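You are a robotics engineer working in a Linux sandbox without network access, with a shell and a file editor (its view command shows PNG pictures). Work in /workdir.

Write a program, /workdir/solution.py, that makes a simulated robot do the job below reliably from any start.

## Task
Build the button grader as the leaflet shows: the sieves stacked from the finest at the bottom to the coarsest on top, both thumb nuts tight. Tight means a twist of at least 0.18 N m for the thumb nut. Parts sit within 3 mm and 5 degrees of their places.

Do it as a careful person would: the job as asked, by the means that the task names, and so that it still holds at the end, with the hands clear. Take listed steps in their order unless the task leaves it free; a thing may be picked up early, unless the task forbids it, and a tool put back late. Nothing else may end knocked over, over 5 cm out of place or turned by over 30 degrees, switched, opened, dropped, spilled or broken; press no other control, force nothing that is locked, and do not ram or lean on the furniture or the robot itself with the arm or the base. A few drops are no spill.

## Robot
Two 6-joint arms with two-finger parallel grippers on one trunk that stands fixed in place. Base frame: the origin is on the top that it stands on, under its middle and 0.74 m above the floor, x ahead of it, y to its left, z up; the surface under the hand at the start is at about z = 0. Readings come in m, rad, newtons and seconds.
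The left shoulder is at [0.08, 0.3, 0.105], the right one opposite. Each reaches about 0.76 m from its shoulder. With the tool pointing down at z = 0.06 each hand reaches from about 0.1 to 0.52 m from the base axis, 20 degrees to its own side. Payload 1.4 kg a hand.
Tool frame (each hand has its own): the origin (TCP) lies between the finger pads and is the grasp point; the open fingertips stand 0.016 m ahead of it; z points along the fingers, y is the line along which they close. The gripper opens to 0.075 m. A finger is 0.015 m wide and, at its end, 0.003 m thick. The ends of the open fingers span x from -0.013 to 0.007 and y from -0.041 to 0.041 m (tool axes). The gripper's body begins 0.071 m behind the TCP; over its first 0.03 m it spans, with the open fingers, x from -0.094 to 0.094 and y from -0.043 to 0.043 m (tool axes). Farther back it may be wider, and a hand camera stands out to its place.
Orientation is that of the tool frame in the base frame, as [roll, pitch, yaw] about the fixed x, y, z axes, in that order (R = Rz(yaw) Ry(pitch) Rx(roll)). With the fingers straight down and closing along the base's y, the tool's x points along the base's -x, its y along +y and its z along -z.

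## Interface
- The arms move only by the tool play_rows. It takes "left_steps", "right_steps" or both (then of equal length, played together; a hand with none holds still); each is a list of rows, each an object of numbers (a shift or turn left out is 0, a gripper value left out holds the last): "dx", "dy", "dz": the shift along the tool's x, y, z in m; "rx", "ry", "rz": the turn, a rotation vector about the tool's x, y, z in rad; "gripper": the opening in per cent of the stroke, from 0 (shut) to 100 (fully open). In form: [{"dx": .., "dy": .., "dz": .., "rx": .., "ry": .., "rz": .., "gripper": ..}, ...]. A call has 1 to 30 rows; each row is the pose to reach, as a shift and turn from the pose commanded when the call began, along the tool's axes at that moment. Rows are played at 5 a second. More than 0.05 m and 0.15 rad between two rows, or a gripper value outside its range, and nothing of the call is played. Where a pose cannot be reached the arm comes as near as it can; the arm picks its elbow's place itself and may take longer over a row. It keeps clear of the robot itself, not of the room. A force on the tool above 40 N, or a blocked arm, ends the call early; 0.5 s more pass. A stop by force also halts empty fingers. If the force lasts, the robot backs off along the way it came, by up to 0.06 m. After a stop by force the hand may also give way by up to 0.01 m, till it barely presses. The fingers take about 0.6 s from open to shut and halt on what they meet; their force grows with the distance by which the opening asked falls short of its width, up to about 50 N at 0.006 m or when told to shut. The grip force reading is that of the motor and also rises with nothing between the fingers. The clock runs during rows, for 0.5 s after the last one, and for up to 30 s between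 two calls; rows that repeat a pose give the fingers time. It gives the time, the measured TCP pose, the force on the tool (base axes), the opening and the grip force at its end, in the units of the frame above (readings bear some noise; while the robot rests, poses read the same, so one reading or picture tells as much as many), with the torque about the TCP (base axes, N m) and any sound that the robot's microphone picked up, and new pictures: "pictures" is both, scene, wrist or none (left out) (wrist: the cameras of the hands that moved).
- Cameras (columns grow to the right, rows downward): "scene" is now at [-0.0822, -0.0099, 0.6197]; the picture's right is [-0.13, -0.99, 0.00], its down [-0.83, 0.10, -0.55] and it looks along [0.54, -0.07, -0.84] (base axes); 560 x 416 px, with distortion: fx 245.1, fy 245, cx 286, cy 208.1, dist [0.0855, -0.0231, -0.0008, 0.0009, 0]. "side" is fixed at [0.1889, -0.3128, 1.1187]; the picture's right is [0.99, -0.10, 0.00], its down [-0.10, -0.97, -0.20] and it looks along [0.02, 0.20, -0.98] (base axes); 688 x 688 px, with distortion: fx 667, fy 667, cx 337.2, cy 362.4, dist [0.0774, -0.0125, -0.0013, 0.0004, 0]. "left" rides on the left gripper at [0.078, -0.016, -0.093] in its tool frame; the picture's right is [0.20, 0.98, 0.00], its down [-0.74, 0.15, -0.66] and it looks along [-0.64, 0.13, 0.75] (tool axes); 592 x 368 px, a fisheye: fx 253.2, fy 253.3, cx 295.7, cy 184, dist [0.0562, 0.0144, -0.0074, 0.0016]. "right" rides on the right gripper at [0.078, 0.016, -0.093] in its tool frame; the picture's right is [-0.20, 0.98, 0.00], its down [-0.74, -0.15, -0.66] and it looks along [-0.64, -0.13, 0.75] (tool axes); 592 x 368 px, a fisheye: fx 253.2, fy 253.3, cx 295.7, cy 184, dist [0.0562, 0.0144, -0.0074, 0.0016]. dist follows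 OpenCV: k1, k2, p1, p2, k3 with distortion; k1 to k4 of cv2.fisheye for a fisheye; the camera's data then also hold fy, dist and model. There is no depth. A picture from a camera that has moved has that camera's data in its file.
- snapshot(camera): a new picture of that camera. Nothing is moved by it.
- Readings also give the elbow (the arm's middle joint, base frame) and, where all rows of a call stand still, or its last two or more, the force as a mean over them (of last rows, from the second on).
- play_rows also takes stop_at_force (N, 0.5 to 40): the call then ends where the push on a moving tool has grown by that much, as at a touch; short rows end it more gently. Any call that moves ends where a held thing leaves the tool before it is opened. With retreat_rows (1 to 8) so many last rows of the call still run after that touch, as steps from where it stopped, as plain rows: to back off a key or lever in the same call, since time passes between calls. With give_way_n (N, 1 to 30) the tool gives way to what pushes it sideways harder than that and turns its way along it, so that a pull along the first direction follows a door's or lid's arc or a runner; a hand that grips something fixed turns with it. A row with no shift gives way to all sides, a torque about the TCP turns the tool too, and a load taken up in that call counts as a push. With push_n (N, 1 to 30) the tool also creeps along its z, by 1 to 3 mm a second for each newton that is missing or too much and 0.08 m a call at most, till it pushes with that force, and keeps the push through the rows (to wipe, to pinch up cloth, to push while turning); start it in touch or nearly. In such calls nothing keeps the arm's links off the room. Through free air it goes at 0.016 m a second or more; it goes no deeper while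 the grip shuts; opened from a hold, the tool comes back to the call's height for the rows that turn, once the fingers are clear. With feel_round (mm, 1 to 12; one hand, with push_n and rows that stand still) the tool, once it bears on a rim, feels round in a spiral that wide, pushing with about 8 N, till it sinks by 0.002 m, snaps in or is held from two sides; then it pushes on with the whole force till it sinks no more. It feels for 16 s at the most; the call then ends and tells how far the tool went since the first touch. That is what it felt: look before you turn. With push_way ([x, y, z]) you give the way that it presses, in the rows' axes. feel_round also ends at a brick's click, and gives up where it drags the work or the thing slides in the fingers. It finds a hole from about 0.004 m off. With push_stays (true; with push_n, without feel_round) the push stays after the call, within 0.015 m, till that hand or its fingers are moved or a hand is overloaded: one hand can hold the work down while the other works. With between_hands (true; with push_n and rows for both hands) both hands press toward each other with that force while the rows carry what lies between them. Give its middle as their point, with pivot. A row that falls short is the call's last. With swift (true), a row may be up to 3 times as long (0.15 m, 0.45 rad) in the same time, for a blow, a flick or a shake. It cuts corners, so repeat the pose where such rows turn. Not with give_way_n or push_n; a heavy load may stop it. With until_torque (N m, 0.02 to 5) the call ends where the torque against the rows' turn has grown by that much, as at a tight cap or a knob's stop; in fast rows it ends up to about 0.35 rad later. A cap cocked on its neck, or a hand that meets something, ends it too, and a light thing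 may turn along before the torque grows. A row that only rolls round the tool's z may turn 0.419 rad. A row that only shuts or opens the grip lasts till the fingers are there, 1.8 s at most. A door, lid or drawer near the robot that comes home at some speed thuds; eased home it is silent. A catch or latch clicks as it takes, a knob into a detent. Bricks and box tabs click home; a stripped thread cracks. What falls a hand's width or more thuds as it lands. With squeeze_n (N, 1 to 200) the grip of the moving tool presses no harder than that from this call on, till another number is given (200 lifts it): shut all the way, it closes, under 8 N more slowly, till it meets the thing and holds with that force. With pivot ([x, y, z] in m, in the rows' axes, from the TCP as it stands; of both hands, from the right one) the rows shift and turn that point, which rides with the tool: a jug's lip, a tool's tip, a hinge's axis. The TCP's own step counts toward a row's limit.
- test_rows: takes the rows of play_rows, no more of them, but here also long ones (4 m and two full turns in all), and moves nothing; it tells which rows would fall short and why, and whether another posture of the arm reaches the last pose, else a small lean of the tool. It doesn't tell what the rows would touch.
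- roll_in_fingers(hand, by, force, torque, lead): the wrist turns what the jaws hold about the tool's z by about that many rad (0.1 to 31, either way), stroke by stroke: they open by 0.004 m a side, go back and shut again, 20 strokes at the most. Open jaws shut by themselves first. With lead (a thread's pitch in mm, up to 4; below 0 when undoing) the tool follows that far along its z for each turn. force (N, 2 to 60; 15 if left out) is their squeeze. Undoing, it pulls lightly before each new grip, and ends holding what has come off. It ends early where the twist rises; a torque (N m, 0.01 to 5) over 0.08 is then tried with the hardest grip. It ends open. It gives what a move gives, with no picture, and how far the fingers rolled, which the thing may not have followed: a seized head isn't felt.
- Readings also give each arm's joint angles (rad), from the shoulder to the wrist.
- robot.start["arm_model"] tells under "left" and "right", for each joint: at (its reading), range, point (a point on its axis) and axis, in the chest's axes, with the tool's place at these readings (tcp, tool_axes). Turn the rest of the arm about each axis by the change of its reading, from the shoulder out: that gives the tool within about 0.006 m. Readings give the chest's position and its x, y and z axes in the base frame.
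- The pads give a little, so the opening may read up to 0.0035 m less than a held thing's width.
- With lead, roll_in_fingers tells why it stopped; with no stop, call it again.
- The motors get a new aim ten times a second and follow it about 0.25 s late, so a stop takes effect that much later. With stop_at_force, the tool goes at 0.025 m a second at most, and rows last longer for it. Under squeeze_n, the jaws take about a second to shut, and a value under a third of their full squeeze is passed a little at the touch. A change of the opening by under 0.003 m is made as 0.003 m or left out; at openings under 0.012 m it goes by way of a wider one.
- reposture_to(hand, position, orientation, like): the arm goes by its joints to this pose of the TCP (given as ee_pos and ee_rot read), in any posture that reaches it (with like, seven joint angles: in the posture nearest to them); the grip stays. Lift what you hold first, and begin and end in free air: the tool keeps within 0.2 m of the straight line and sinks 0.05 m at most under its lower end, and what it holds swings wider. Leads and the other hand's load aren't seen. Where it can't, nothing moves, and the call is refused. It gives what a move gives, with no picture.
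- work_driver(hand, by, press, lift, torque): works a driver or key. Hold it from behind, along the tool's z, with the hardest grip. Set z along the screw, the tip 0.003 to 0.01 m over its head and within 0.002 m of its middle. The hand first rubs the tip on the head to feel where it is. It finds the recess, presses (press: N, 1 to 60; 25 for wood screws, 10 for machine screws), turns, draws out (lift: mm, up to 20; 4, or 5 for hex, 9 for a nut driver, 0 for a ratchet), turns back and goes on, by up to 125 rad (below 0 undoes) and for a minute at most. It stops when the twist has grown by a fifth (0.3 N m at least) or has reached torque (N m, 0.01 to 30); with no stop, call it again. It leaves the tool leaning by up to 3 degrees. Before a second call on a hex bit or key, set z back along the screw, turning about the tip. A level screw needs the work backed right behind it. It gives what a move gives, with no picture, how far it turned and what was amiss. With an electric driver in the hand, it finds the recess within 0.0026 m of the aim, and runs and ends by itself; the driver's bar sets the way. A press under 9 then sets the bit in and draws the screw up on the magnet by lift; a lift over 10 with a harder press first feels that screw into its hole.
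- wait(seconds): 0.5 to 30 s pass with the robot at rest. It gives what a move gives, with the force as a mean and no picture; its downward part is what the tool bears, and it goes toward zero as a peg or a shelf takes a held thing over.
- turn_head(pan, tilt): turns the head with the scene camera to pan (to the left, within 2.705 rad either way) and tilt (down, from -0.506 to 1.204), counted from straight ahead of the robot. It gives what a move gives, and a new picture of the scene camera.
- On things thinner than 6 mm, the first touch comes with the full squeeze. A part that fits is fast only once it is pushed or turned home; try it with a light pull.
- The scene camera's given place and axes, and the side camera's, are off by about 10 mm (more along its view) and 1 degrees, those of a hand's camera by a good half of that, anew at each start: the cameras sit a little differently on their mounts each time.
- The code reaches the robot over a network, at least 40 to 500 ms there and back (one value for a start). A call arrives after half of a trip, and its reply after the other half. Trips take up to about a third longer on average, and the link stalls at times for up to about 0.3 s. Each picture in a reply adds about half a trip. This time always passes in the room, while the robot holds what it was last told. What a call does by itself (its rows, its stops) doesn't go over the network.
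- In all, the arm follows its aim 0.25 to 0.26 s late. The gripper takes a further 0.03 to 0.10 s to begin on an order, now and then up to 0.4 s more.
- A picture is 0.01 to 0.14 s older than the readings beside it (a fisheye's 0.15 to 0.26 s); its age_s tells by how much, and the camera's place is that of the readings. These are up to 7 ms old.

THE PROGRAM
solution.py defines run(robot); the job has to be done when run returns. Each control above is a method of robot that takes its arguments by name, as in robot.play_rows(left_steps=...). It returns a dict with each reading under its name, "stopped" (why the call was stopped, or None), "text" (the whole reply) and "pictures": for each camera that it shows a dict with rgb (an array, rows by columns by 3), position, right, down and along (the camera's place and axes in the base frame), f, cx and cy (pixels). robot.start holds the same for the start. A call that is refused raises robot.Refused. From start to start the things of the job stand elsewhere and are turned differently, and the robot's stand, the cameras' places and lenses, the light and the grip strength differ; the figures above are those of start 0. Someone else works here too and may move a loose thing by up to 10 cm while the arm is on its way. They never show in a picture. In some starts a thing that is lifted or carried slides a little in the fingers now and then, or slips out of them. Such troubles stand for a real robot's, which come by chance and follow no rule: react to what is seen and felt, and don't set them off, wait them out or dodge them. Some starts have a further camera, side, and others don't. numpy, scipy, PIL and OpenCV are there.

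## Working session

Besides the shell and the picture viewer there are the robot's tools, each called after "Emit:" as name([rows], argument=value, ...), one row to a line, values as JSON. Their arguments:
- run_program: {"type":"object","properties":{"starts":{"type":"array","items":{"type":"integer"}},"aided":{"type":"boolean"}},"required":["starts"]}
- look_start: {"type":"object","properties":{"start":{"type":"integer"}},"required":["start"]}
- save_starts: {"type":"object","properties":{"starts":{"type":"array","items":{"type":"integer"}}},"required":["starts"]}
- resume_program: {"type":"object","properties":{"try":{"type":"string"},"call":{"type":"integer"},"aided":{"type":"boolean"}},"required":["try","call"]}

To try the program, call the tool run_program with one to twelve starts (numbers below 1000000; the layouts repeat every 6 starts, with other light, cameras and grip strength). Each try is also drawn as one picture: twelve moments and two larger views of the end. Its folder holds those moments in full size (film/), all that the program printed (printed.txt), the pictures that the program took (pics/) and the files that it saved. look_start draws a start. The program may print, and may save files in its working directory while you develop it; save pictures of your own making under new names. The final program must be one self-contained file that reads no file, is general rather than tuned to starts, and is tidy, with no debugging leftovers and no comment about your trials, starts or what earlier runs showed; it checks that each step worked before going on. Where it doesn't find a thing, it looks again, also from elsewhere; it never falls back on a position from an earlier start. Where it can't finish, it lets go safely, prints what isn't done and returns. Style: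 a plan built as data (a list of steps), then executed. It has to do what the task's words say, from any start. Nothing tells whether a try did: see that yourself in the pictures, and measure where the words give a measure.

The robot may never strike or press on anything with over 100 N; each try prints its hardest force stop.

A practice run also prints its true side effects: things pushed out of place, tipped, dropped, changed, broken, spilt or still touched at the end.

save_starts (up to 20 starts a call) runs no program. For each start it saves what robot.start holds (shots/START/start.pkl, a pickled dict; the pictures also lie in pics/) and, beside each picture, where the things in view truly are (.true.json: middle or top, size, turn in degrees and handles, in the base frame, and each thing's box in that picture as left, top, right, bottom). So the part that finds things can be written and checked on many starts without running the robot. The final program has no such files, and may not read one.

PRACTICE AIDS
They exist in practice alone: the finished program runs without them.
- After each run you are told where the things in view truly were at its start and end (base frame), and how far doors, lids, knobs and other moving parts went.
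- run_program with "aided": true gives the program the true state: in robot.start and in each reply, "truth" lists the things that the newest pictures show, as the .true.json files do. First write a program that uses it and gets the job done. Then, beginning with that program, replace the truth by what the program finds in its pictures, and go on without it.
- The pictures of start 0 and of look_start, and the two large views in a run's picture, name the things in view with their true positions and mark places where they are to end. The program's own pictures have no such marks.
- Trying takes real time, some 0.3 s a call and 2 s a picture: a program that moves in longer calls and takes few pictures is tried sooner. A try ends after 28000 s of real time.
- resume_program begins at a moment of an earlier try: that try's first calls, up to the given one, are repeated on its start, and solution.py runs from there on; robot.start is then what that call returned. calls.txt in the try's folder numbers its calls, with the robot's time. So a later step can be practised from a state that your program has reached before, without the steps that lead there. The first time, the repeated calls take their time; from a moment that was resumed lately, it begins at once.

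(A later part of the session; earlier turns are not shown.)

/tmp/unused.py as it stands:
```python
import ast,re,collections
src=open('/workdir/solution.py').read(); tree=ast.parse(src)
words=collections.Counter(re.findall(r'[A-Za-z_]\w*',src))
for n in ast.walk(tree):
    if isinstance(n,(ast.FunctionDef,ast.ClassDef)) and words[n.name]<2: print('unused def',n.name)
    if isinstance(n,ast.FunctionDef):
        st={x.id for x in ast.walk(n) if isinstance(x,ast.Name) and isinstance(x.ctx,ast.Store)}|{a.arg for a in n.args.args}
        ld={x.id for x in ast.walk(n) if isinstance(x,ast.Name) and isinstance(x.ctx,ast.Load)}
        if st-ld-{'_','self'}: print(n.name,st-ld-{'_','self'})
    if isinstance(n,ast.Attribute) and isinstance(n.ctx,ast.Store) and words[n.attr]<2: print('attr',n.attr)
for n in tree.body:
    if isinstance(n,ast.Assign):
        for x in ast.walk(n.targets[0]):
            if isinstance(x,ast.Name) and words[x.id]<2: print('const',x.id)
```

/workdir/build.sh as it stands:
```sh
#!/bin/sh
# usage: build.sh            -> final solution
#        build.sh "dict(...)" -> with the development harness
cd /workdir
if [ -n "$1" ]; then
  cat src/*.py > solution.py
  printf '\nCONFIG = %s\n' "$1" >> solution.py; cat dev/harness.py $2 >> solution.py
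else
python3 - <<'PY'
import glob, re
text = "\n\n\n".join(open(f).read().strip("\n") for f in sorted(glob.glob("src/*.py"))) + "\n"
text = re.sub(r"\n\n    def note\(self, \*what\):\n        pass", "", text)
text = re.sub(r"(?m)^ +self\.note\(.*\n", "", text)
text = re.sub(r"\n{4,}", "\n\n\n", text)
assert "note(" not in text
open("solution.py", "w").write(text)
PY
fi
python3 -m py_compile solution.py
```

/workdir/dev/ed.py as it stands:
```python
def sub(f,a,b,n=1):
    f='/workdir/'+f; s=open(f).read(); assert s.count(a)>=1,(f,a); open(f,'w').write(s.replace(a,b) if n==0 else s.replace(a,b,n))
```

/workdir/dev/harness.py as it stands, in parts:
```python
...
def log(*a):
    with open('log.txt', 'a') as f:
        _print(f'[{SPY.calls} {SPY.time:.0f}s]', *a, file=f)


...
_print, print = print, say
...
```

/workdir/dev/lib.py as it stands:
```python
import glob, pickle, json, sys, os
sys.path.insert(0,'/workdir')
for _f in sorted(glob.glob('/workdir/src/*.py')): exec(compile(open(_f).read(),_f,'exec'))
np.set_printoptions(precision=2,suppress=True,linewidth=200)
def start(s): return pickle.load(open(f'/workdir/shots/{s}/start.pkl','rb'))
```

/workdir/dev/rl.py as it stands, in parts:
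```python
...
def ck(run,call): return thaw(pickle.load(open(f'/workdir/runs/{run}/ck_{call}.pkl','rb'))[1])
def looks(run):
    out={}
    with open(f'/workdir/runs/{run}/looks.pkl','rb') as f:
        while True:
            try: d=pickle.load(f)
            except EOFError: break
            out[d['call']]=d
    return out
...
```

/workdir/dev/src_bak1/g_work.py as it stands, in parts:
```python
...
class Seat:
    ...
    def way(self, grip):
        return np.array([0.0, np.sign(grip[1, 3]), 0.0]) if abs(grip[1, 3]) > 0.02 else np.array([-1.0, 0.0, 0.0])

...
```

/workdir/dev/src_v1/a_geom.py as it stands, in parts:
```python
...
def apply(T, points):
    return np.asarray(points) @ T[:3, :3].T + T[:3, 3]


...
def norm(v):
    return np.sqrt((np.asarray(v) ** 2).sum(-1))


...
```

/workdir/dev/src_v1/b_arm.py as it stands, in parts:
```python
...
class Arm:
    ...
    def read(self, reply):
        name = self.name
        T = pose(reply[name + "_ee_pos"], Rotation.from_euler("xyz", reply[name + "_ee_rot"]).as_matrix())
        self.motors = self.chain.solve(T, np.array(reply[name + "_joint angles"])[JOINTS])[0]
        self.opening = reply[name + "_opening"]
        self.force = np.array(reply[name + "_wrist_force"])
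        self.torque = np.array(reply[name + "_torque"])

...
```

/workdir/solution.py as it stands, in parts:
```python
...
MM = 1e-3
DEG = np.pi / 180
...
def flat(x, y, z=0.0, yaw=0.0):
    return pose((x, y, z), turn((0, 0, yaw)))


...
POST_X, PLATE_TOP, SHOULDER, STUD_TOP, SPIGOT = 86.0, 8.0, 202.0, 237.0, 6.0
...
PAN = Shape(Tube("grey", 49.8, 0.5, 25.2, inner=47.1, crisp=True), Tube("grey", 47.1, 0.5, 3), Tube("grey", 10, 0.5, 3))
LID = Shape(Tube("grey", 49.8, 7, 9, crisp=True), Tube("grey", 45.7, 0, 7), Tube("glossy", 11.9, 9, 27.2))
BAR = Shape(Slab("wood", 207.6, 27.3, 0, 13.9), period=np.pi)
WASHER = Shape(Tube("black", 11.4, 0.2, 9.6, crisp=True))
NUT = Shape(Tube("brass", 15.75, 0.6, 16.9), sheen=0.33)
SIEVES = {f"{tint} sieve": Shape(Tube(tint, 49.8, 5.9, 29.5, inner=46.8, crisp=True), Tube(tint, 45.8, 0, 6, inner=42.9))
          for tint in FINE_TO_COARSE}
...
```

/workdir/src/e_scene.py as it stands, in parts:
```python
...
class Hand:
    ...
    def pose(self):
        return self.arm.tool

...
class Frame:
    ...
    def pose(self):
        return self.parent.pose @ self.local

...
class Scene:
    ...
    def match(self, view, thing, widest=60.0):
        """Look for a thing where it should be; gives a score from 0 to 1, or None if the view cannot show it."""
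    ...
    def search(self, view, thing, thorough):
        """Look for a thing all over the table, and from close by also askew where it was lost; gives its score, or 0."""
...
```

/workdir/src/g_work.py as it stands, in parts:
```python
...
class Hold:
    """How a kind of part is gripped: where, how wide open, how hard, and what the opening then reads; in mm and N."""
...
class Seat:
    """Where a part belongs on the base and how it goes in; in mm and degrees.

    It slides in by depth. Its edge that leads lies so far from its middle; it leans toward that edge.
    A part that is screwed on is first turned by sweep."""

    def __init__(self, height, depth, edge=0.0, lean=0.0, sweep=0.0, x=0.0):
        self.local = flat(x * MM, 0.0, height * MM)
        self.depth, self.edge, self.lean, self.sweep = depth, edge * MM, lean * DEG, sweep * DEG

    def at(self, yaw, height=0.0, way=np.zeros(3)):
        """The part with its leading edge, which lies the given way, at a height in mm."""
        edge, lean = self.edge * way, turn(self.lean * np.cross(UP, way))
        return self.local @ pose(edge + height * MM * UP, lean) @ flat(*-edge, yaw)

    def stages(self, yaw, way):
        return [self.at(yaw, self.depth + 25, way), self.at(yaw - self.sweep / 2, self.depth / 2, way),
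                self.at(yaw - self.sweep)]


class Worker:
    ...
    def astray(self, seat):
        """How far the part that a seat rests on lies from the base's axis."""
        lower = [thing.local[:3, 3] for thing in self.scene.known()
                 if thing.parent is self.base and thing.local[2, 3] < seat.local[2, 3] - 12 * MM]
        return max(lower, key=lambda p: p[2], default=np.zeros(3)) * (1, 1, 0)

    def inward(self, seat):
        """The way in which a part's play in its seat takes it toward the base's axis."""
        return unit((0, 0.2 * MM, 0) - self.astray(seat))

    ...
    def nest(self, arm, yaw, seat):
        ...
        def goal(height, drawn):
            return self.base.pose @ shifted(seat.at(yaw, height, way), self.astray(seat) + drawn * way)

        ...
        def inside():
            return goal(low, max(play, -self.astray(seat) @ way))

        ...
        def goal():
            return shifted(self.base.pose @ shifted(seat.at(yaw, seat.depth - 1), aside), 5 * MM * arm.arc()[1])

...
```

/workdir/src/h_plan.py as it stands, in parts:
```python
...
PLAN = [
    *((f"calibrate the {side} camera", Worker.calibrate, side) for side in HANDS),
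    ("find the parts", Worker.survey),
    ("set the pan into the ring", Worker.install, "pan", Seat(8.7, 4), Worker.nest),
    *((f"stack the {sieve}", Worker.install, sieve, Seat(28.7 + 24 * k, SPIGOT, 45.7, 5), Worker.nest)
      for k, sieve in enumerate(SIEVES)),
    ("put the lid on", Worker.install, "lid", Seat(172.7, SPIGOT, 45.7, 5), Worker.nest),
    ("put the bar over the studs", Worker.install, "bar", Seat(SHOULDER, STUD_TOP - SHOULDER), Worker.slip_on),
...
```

```bash
cd /workdir && cat > dev/st2.py <<'EOF'
from rl import *
import re
np.set_printoptions(precision=1,suppress=True,linewidth=220,floatmode='fixed')
fmt=lambda v:f'{v[0]:+.1f},{v[1]:+.1f}'
for run in sys.argv[1:]:
    L=looks(run); log=open(f'/workdir/runs/{run}/log.txt').read()
    steps={int(k):int(c) for c,k in re.findall(r'\[(\d+) \d+s\] STEP (\d+)',log)}
    print(run, re.findall(r'chose [\d.]+ (\w+)',log)[:12])
    for k in sorted(steps)[4:-1]:
        acc={}; B=[]
        for c,d in L.items():
            b=[t for t in d['truth'] if t['name']=='grader base']
            if not(steps[k]<c<=steps[k+1]) or not b: continue
            B.append(b[0]['centre'][:2])
            for t in d['truth']:
                lev=round((t['centre'][2]-0.021)/0.024)
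                if t['name'] in('sieve','catch pan','grader lid') and lev<k-3 and norm(np.array(t['centre'][:2])-b[0]['centre'][:2])<0.01: acc.setdefault(lev,[]).append(np.array(t['centre'][:2])-b[0]['centre'][:2])
        print(k,' '.join(fmt(1000*np.mean(acc[j],0)) if j in acc else '   ---   ' for j in range(8)), np.mean(B,0)*1000 if B else '')
EOF
python3 dev/st2.py 033_start52 033_start49; python3 - <<'EOF'
import pickle,sys
sys.path.insert(0,'/workdir/dev')
from rl import *
L=looks('033_start52'); d=L[sorted(L)[60]]
print(d['truth'][:3])
EOF
```

```text
033_start52 ['left', 'left', 'right', 'left', 'right', 'left', 'left', 'right', 'left', 'left', 'right', 'left']
4 +0.0,+0.2    ---       ---       ---       ---       ---       ---       ---    [327.0  84.0]
5 +0.0,+1.0 -0.2,+1.0    ---       ---       ---       ---       ---       ---    [327.0  84.0]
6 +0.0,+1.0 -1.0,+1.0 -1.0,+1.0    ---       ---       ---       ---       ---    [327.0  84.0]
7 +0.0,+1.0 -1.0,+1.0 -1.0,+1.0 -1.0,+0.0    ---       ---       ---       ---    [327.0  84.0]
8 +0.0,+1.0 -1.0,+1.0 -1.0,+1.0 -1.0,+0.0 -1.0,-0.8    ---       ---       ---    [327.0  84.0]
9 +0.0,+1.0 -1.0,+1.0 -1.0,+1.0 -1.0,+0.0 -1.0,+0.0 +0.0,-1.0    ---       ---    [327.0  84.0]
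10 +0.0,+1.0 -0.8,+1.0 -1.0,+1.0 -0.8,+0.2 -0.6,+0.4 +0.2,-0.5 +0.2,-0.4    ---    [327.0  84.0]
11 +0.0,+1.0 +0.0,+1.0 -1.0,+1.0 +0.0,+1.0 +1.0,+2.0 +1.0,+2.0 +1.0,+2.0 +1.0,+3.0 [327.0  84.0]
12 +0.0,+1.0 +0.0,+1.0 -1.0,+1.0 +0.0,+1.0 +1.0,+2.0 +1.0,+2.0 +1.0,+2.0 +1.0,+3.0 [327.0  84.0]
13 +0.0,+1.0 +0.0,+1.0 -1.0,+1.0 +0.0,+1.0 +1.0,+2.0 +1.0,+2.0 +1.0,+2.0 +1.0,+3.0 [327.0  84.0]
14 +0.0,+1.0 -0.1,+1.0 -1.0,+1.0 +0.0,+1.1 +0.9,+2.0 +1.0,+2.1 +1.0,+2.1 +1.0,+3.0 [327.0  84.0]
15 +0.0,+1.0 -0.9,+1.0 -1.0,+1.0 +0.0,+2.0 +0.0,+2.0 +1.0,+3.0 +1.0,+3.0 +1.0,+3.0 [327.0  84.0]
16 +0.0,+1.0 -0.3,+1.0 -1.0,+1.0 +0.0,+2.0 +0.0,+2.0 +1.0,+3.0 +1.0,+3.0 +1.0,+3.0 [327.0  84.0]
17 +0.0,+1.0 -1.0,+1.0 -1.0,+1.4 +0.0,+2.0 +0.0,+2.0 +1.0,+3.0 +1.0,+3.0 +1.0,+3.0 [327.0  84.0]
033_start49 ['right', 'left', 'right', 'left', 'right', 'left', 'left', 'right', 'right', 'right', 'left', 'right']
4 +0.9,+0.8    ---       ---       ---       ---       ---       ---       ---    [246.0 -65.0]
5 +0.8,-0.3 +0.0,-0.3    ---       ---       ---       ---       ---       ---    [246.0 -65.0]
6 +0.0,-1.0 +0.0,-1.0 -0.3,-1.5    ---       ---       ---       ---       ---    [246.0 -65.0]
7 +0.0,-1.0 +0.0,-1.0 -1.0,+0.0 +0.0,+0.0    ---       ---       ---       ---    [246.0 -65.0]
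8 +0.0,-1.0 +0.0,-1.0 -1.0,+0.0 +0.0,+0.0 +0.0,+0.0    ---       ---       ---    [246.0 -65.0]
9 +0.0,-1.0 +0.0,-1.0 -1.0,+0.0 +0.0,+0.0 +0.0,+0.0 +0.8,-0.2    ---       ---    [246.0 -65.0]
10 +0.0,-1.0 +0.0,-1.0 -0.8,+0.0 +0.0,+0.0 +0.2,+0.0 +0.2,-0.8 +0.4,-0.6    ---    [246.0 -65.0]
11 +0.0,-1.0 +0.0,-1.0 +0.0,+0.0 +0.0,+0.0 +1.0,+0.0 +1.0,+0.0 +2.0,+1.0 +2.0,+1.0 [246.0 -65.0]
12 +0.0,-1.0 +0.0,-1.0 +0.0,+0.0 +0.0,+0.0 +1.0,+0.0 +1.0,+0.0 +2.0,+1.0 +2.0,+1.0 [246.0 -65.0]
13 +0.0,-1.0 +0.0,-1.0 +0.0,+0.0 +0.0,+0.0 +1.0,+0.0 +1.0,+0.0 +2.0,+1.0 +2.0,+1.0 [246.0 -65.0]
14 +0.0,-0.9 +0.0,-0.9 +0.0,+0.0 +0.0,+0.1 +1.0,+0.1 +1.0,+0.1 +2.0,+1.0 +2.0,+1.1 [246.0 -65.0]
15 +0.0,-0.1 +0.0,+0.0 +0.0,+0.0 +0.0,+1.0 +1.0,+1.0 +1.0,+1.0 +1.9,+1.0 +1.9,+1.9 [246.0 -65.0]
16 -0.2,-0.8 -0.2,+0.0 -0.2,+0.0 -0.2,+1.0 +0.8,+1.0 +0.8,+1.0 +0.8,+1.0 +0.8,+1.6 [246.2 -65.0]
17 +0.0,+0.0 +0.0,+0.0 -0.1,+0.0 +0.0,+1.0 +0.4,+1.0 +1.0,+1.0 +1.0,+1.0 +1.0,+2.0 [246.0 -65.0]
[{'name': 'grader base', 'centre': [0.327, 0.084, 0.118], 'size': [0.216, 0.128, 0.237], 'yaw': -82.0, 'tilt': 0, 'foot_top_z': [0.0, 0.237]}, {'name': 'catch pan', 'centre': [0.327, 0.085, 0.022], 'size': [0.1, 0.1, 0.026], 'yaw': -70.0, 'tilt': 0, 'foot_top_z': [0.009, 0.035]}, {'name': 'sieve', 'centre': [0.326, 0.085, 0.044], 'size': [0.1, 0.1, 0.03], 'yaw': 149.0, 'tilt': 0, 'foot_top_z': [0.029, 0.059]}]
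```

```bash
cd /workdir && cat > /tmp/g.py <<'EOF'
import sys; sys.path.insert(0,'/workdir/dev')
from rl import *
import re
np.set_printoptions(precision=1,suppress=True,linewidth=220,floatmode='fixed')
for run in sys.argv[1:]:
    L=looks(run); log=open(f'/workdir/runs/{run}/log.txt').read()
    steps={int(k):int(c) for c,k in re.findall(r'\[(\d+) \d+s\] STEP (\d+)',log)}
    lines=[l for l in log.split('\n') if re.match(r'\[(\d+) ',l) and steps[10]<int(re.match(r'\[(\d+) ',l).group(1))<=steps[11]]
    w=ck(run,steps[10]); seat=PLAN[10][3]; print(run,'way',apply(pose(rotation=w.base.pose[:3,:3]),w.inward(seat))[:2], re.findall(r'chose [\d.]+ (\w+)',log)[7])
    for l in lines:
        c=int(re.match(r'\[(\d+) ',l).group(1))
        if 'look' in l and c in L:
            d=L[c]; b=[t for t in d['truth'] if t['name']=='grader base']
            if not b: continue
            st=sorted([t for t in d['truth'] if t['name'] in('sieve','grader lid') and t['centre'][2]>0.1],key=lambda t:t['centre'][2])
            print('  ',c,' '.join('%+.0f,%+.0f'%tuple(1000*(np.array(t['centre'][:2])-b[0]['centre'][:2])) for t in st), 'lid z',st[-1]['centre'][2],st[-1]['tilt'])
        elif re.search('down|drawn|seen|sits|hover',l): print('     ',l[:100])
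EOF
python3 /tmp/g.py 033_start52 033_start49 033_start53 033_start56 033_start54
```

```text
033_start52 way [0.6 0.8] right
   303 -1,+0 +0,-1 +0,-1 lid z 0.164 0
   306 -1,+0 +0,-1 +0,-1 lid z 0.164 0
   309 -1,+0 +0,-1 +0,-1 lid z 0.164 0
   314 -1,+0 +0,-1 +0,-1 lid z 0.164 0
   317 -1,+0 +0,-1 +0,-1 +1,+4 lid z 0.222 6
   320 -1,+0 +0,-1 +0,-1 -1,-3 lid z 0.194 7
      [320 497s]    hover [ 2.3  3.6  7.3 -0.2 -1.2 -0.3]
   323 -1,+0 +0,-1 +0,-1 +0,+0 lid z 0.203 5
      [323 500s]    hover [-1.6 -1.6 -3.6 -0.1  0.5  0.4]
   327 -1,+0 +0,-1 +0,-1 -2,-1 lid z 0.2 6
      [327 505s]    hover [ 1.6 -0.4 -0.1  0.0 -0.3 -0.2]
   330 -1,+0 +0,-1 +0,-1 +0,-2 lid z 0.2 6
      [330 508s]    hover [-0.3  1.0  0.2  0.5 -0.5  0.4]
      [332 511s]    down [ 0.0  0.4  1.9  1.5 -0.4  0.2]
      [337 518s]    drawn [ 0.1 -0.8  1.1  0.7 -0.1  0.5]
   339 +1,+2 +1,+2 +1,+3 +2,+4 lid z 0.192 5
      [339 519s]    seen [ 0.2 -0.8  0.6 -0.0  0.2  0.6]
   342 +1,+2 +1,+2 +1,+2 +1,+3 lid z 0.187 0
      [342 522s]    sits [ 1.9 -0.5  0.9] 0.33 1.22 0.84
033_start49 way [1.0 0.2] right
   283 +0,+0 +0,-1 +0,-1 lid z 0.164 0
   286 +0,+0 +0,-1 +0,-1 lid z 0.164 0
   289 +0,+0 +0,-1 +0,-1 lid z 0.164 0
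   292 +0,+0 +0,-1 +0,-1 lid z 0.164 0
   297 +0,+0 +0,-1 +0,-1 lid z 0.164 0
   300 +0,+0 +0,-1 +0,-1 +1,-4 lid z 0.217 5
   303 +0,+0 +0,-1 +0,-1 -1,-1 lid z 0.199 5
      [303 480s]    hover [ 0.3 -0.9  0.2  0.6 -0.1 -0.3]
      [305 483s]    down [ 1.5 -1.4 -0.7  0.8 -0.7 -0.1]
      [307 486s]    drawn [ 0.1 -0.6  0.7  1.4 -0.1  0.8]
   309 +1,+0 +1,+0 +2,+1 +3,+2 lid z 0.192 6
      [309 487s]    seen [ 0.4  0.2  0.6  1.5 -0.0  1.1]
   312 +1,+0 +1,+0 +2,+1 +2,+1 lid z 0.187 0
      [312 491s]    sits [ 0.6 -0.5  0.9] 0.03 0.9 0.87
033_start53 way [ 1.0 -0.1] left
   336 -1,+0 -1,+0 -1,-1 lid z 0.164 0
   339 -1,+0 -1,+0 -1,-1 lid z 0.164 0
   342 -1,+0 -1,+0 -1,-1 lid z 0.164 0
   346 -1,+0 -1,+0 -1,-1 lid z 0.164 0
   349 -1,+0 -1,+0 -1,-1 +3,-1 lid z 0.218 5
   352 -1,+0 -1,+0 -1,-1 -3,-3 lid z 0.197 6
      [352 623s]    hover [ 1.5  2.5  3.2  0.4 -1.0  0.3]
   356 -1,+0 -1,+0 -1,-1 -2,-1 lid z 0.2 5
      [356 628s]    hover [-0.9 -0.4 -0.8  0.4  0.1  0.3]
      [358 632s]    down [-0.5 -0.4 -0.8  1.1 -0.7  0.2]
      [360 635s]    drawn [ 0.2 -0.3  0.2  1.6 -0.3  0.2]
   362 -1,+0 +0,+0 +0,+0 +2,+0 lid z 0.192 5
      [362 636s]    seen [ 0.4 -0.4 -0.0  1.5 -0.3  0.3]
   365 -1,+0 +0,+0 +0,+0 +1,+0 lid z 0.187 0
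      [365 641s]    sits [ 0.3 -0.0  1.0] 0.25 1.25 0.65
033_start56 way [ 0.8 -0.6] right
   285 -2,+1 -2,+1 -1,+1 lid z 0.164 0
   288 -2,+1 -2,+1 -1,+1 lid z 0.164 0
   291 -2,+1 -2,+1 -1,+1 lid z 0.164 0
   295 -2,+1 -2,+1 -1,+1 lid z 0.164 0
   298 -2,+1 -2,+1 -1,+1 +3,-1 lid z 0.218 4
   301 -2,+1 -2,+1 -1,+1 -4,-2 lid z 0.2 5
      [301 527s]    hover [ 1.1  2.2 -0.6  0.4 -0.0  0.3]
   305 -2,+1 -2,+1 -1,+1 -3,+0 lid z 0.199 5
      [305 532s]    hover [0.7 0.3 0.2 0.2 0.1 0.2]
      [307 536s]    down [ 1.2  0.5 -1.1  1.0 -0.6  0.2]
      [308 537s]    drawn [ 0.4 -0.4 -0.5  1.6  0.1  0.2]
   310 -1,+1 -1,+1 +0,+1 +1,+1 lid z 0.192 4
      [310 538s]    seen [ 0.1 -0.5 -0.6  1.6  0.2  0.3]
   313 -1,+1 -1,+1 +0,+1 +0,+1 lid z 0.187 0
      [313 542s]    sits [0.9 0.1 0.9] 0.28 1.14 0.81
033_start54 way [ 0.7 -0.8] right
   288 -1,+0 +0,+0 -1,+0 lid z 0.164 0
   291 -1,+0 +0,+0 -1,+0 lid z 0.164 0
   294 -1,+0 +0,+0 -1,+0 lid z 0.164 0
   298 -1,+0 +0,+0 -1,+0 lid z 0.164 0
   301 -1,+0 +0,+0 -1,+0 +1,-2 lid z 0.22 3
   304 -1,+0 +0,+0 -1,+0 -2,+0 lid z 0.2 5
      [304 585s]    hover [ 0.2 -0.2 -0.0  0.3 -0.3 -0.3]
      [306 589s]    down [ 1.6 -0.3  0.4  1.1 -0.9 -0.4]
      [307 591s]    drawn [ 0.6  0.0 -0.2  1.9  0.1 -0.5]
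   309 -1,+0 +0,+0 -1,+0 +1,-1 lid z 0.192 4
      [309 592s]    seen [ 0.8 -0.2 -0.6  1.9  0.0 -0.4]
   312 -1,+0 +0,+0 -1,+0 +0,+0 lid z 0.187 0
      [312 597s]    sits [-0.7  0.3  0.7] 0.21 0.91 0.78
```

```bash
cd /workdir && python3 - <<'EOF'
import sys; sys.path.insert(0,'dev')
from ed import sub
f='src/g_work.py'
sub(f,'''    It slides in by depth. Its edge that leads lies so far from its middle; it leans toward that edge.
    A part that is screwed on is first turned by sweep."""

    def __init__(self, height, depth, edge=0.0, lean=0.0, sweep=0.0, x=0.0):
        self.local = flat(x * MM, 0.0, height * MM)
        self.depth, self.edge, self.lean, self.sweep = depth, edge * MM, lean * DEG, sweep * DEG
''','''    It slides in by depth. Its edge that leads lies so far from its middle; it leans toward that edge, and is drawn
    so far past the middle that way. A part that is screwed on is first turned by sweep."""

    def __init__(self, height, depth, edge=0.0, lean=0.0, draw=0.0, sweep=0.0, x=0.0):
        self.local = flat(x * MM, 0.0, height * MM)
        self.depth, self.edge, self.lean, self.draw, self.sweep = depth, edge * MM, lean * DEG, draw * MM, sweep * DEG
''')
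sub(f,'''            return goal(low, max(play, -self.astray(seat) @ way))''','''            return goal(low, max(seat.draw, -self.astray(seat) @ way))''')
f='src/h_plan.py'
sub(f,'''Seat(28.7 + 24 * k, SPIGOT, 45.7, 5)''','''Seat(28.7 + 24 * k, SPIGOT, 45.7, 5, 1.5)''')
sub(f,'''Seat(172.7, SPIGOT, 45.7, 5)''','''Seat(172.7, SPIGOT, 45.7, 5, 0.8)''')
EOF
./build.sh && awk 'length>128' solution.py; python3 /tmp/unused.py; wc solution.py; head -30 solution.py; grep -n "note\b" solution.py
```

```text
HOLDS = {PAN: Hold(15, 24, (1.5, 9), rim=48.5), LID: Hold(18, 46, (19, 28)), BAR: Hold(8.5, 50, (23, 31), along=(0, -20, -40, -70)),
flanks {'eye'}
outline {'eye'}
  2035  12406 101194 solution.py
"""Builds the button grader: pan, six sieves, lid, clamp bar, two washers and two thumb nuts.

A Kalman filter keeps the arms' errors, the cameras' mounts and the parts' poses; it is fed by fitting the parts'
outlines to pictures. Each part is lined up with its place by sight, put in, and looked at again. PLAN, at the end
of the file, lists the steps.
"""
import itertools

import cv2
import numpy as np
from scipy.spatial.distance import cdist
from scipy.spatial.transform import Rotation

MM = 1e-3
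DEG = np.pi / 180
HANDS = ("left", "right")
UP = np.array([0.0, 0.0, 1.0])


class Trouble(Exception):
    """A step did not work."""


# ---------------------------------------------------------------- geometry

def pose(position=(0, 0, 0), rotation=None):
    T = np.eye(4)
    T[:3, 3] = position
    if rotation is not None:
        T[:3, :3] = rotation
```

```bash
cd /workdir && python3 - <<'EOF'
import sys; sys.path.insert(0,'dev')
from ed import sub
f='src/g_work.py'
sub(f,'''HOLDS = {PAN: Hold(15, 24, (1.5, 9), rim=48.5), LID: Hold(18, 46, (19, 28)), BAR: Hold(8.5, 50, (23, 31), along=(0, -20, -40, -70)),
         WASHER: Hold(7.5, 44, (17, 26), squeeze=8), NUT: Hold(9.5, 52, (27, 35)),
         **{shape: Hold(19, 24, (1.5, 9), rim=48.5) for shape in SIEVES.values()}}
''','''HOLDS = {
    PAN: Hold(15, 24, (1.5, 9), rim=48.5),
    **{shape: Hold(19, 24, (1.5, 9), rim=48.5) for shape in SIEVES.values()},
    LID: Hold(18, 46, (19, 28)),
    BAR: Hold(8.5, 50, (23, 31), along=(0, -20, -40, -70)),
    WASHER: Hold(7.5, 44, (17, 26), squeeze=8),
    NUT: Hold(9.5, 52, (27, 35)),
}
''')
EOF
./build.sh && awk 'length>128' solution.py; python3 -m pyflakes solution.py 2>/dev/null; cp solution.py dev/final_v2.py; rm -rf dev/src_v2; cp -r src dev/src_v2
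```

```text
(no output)
```

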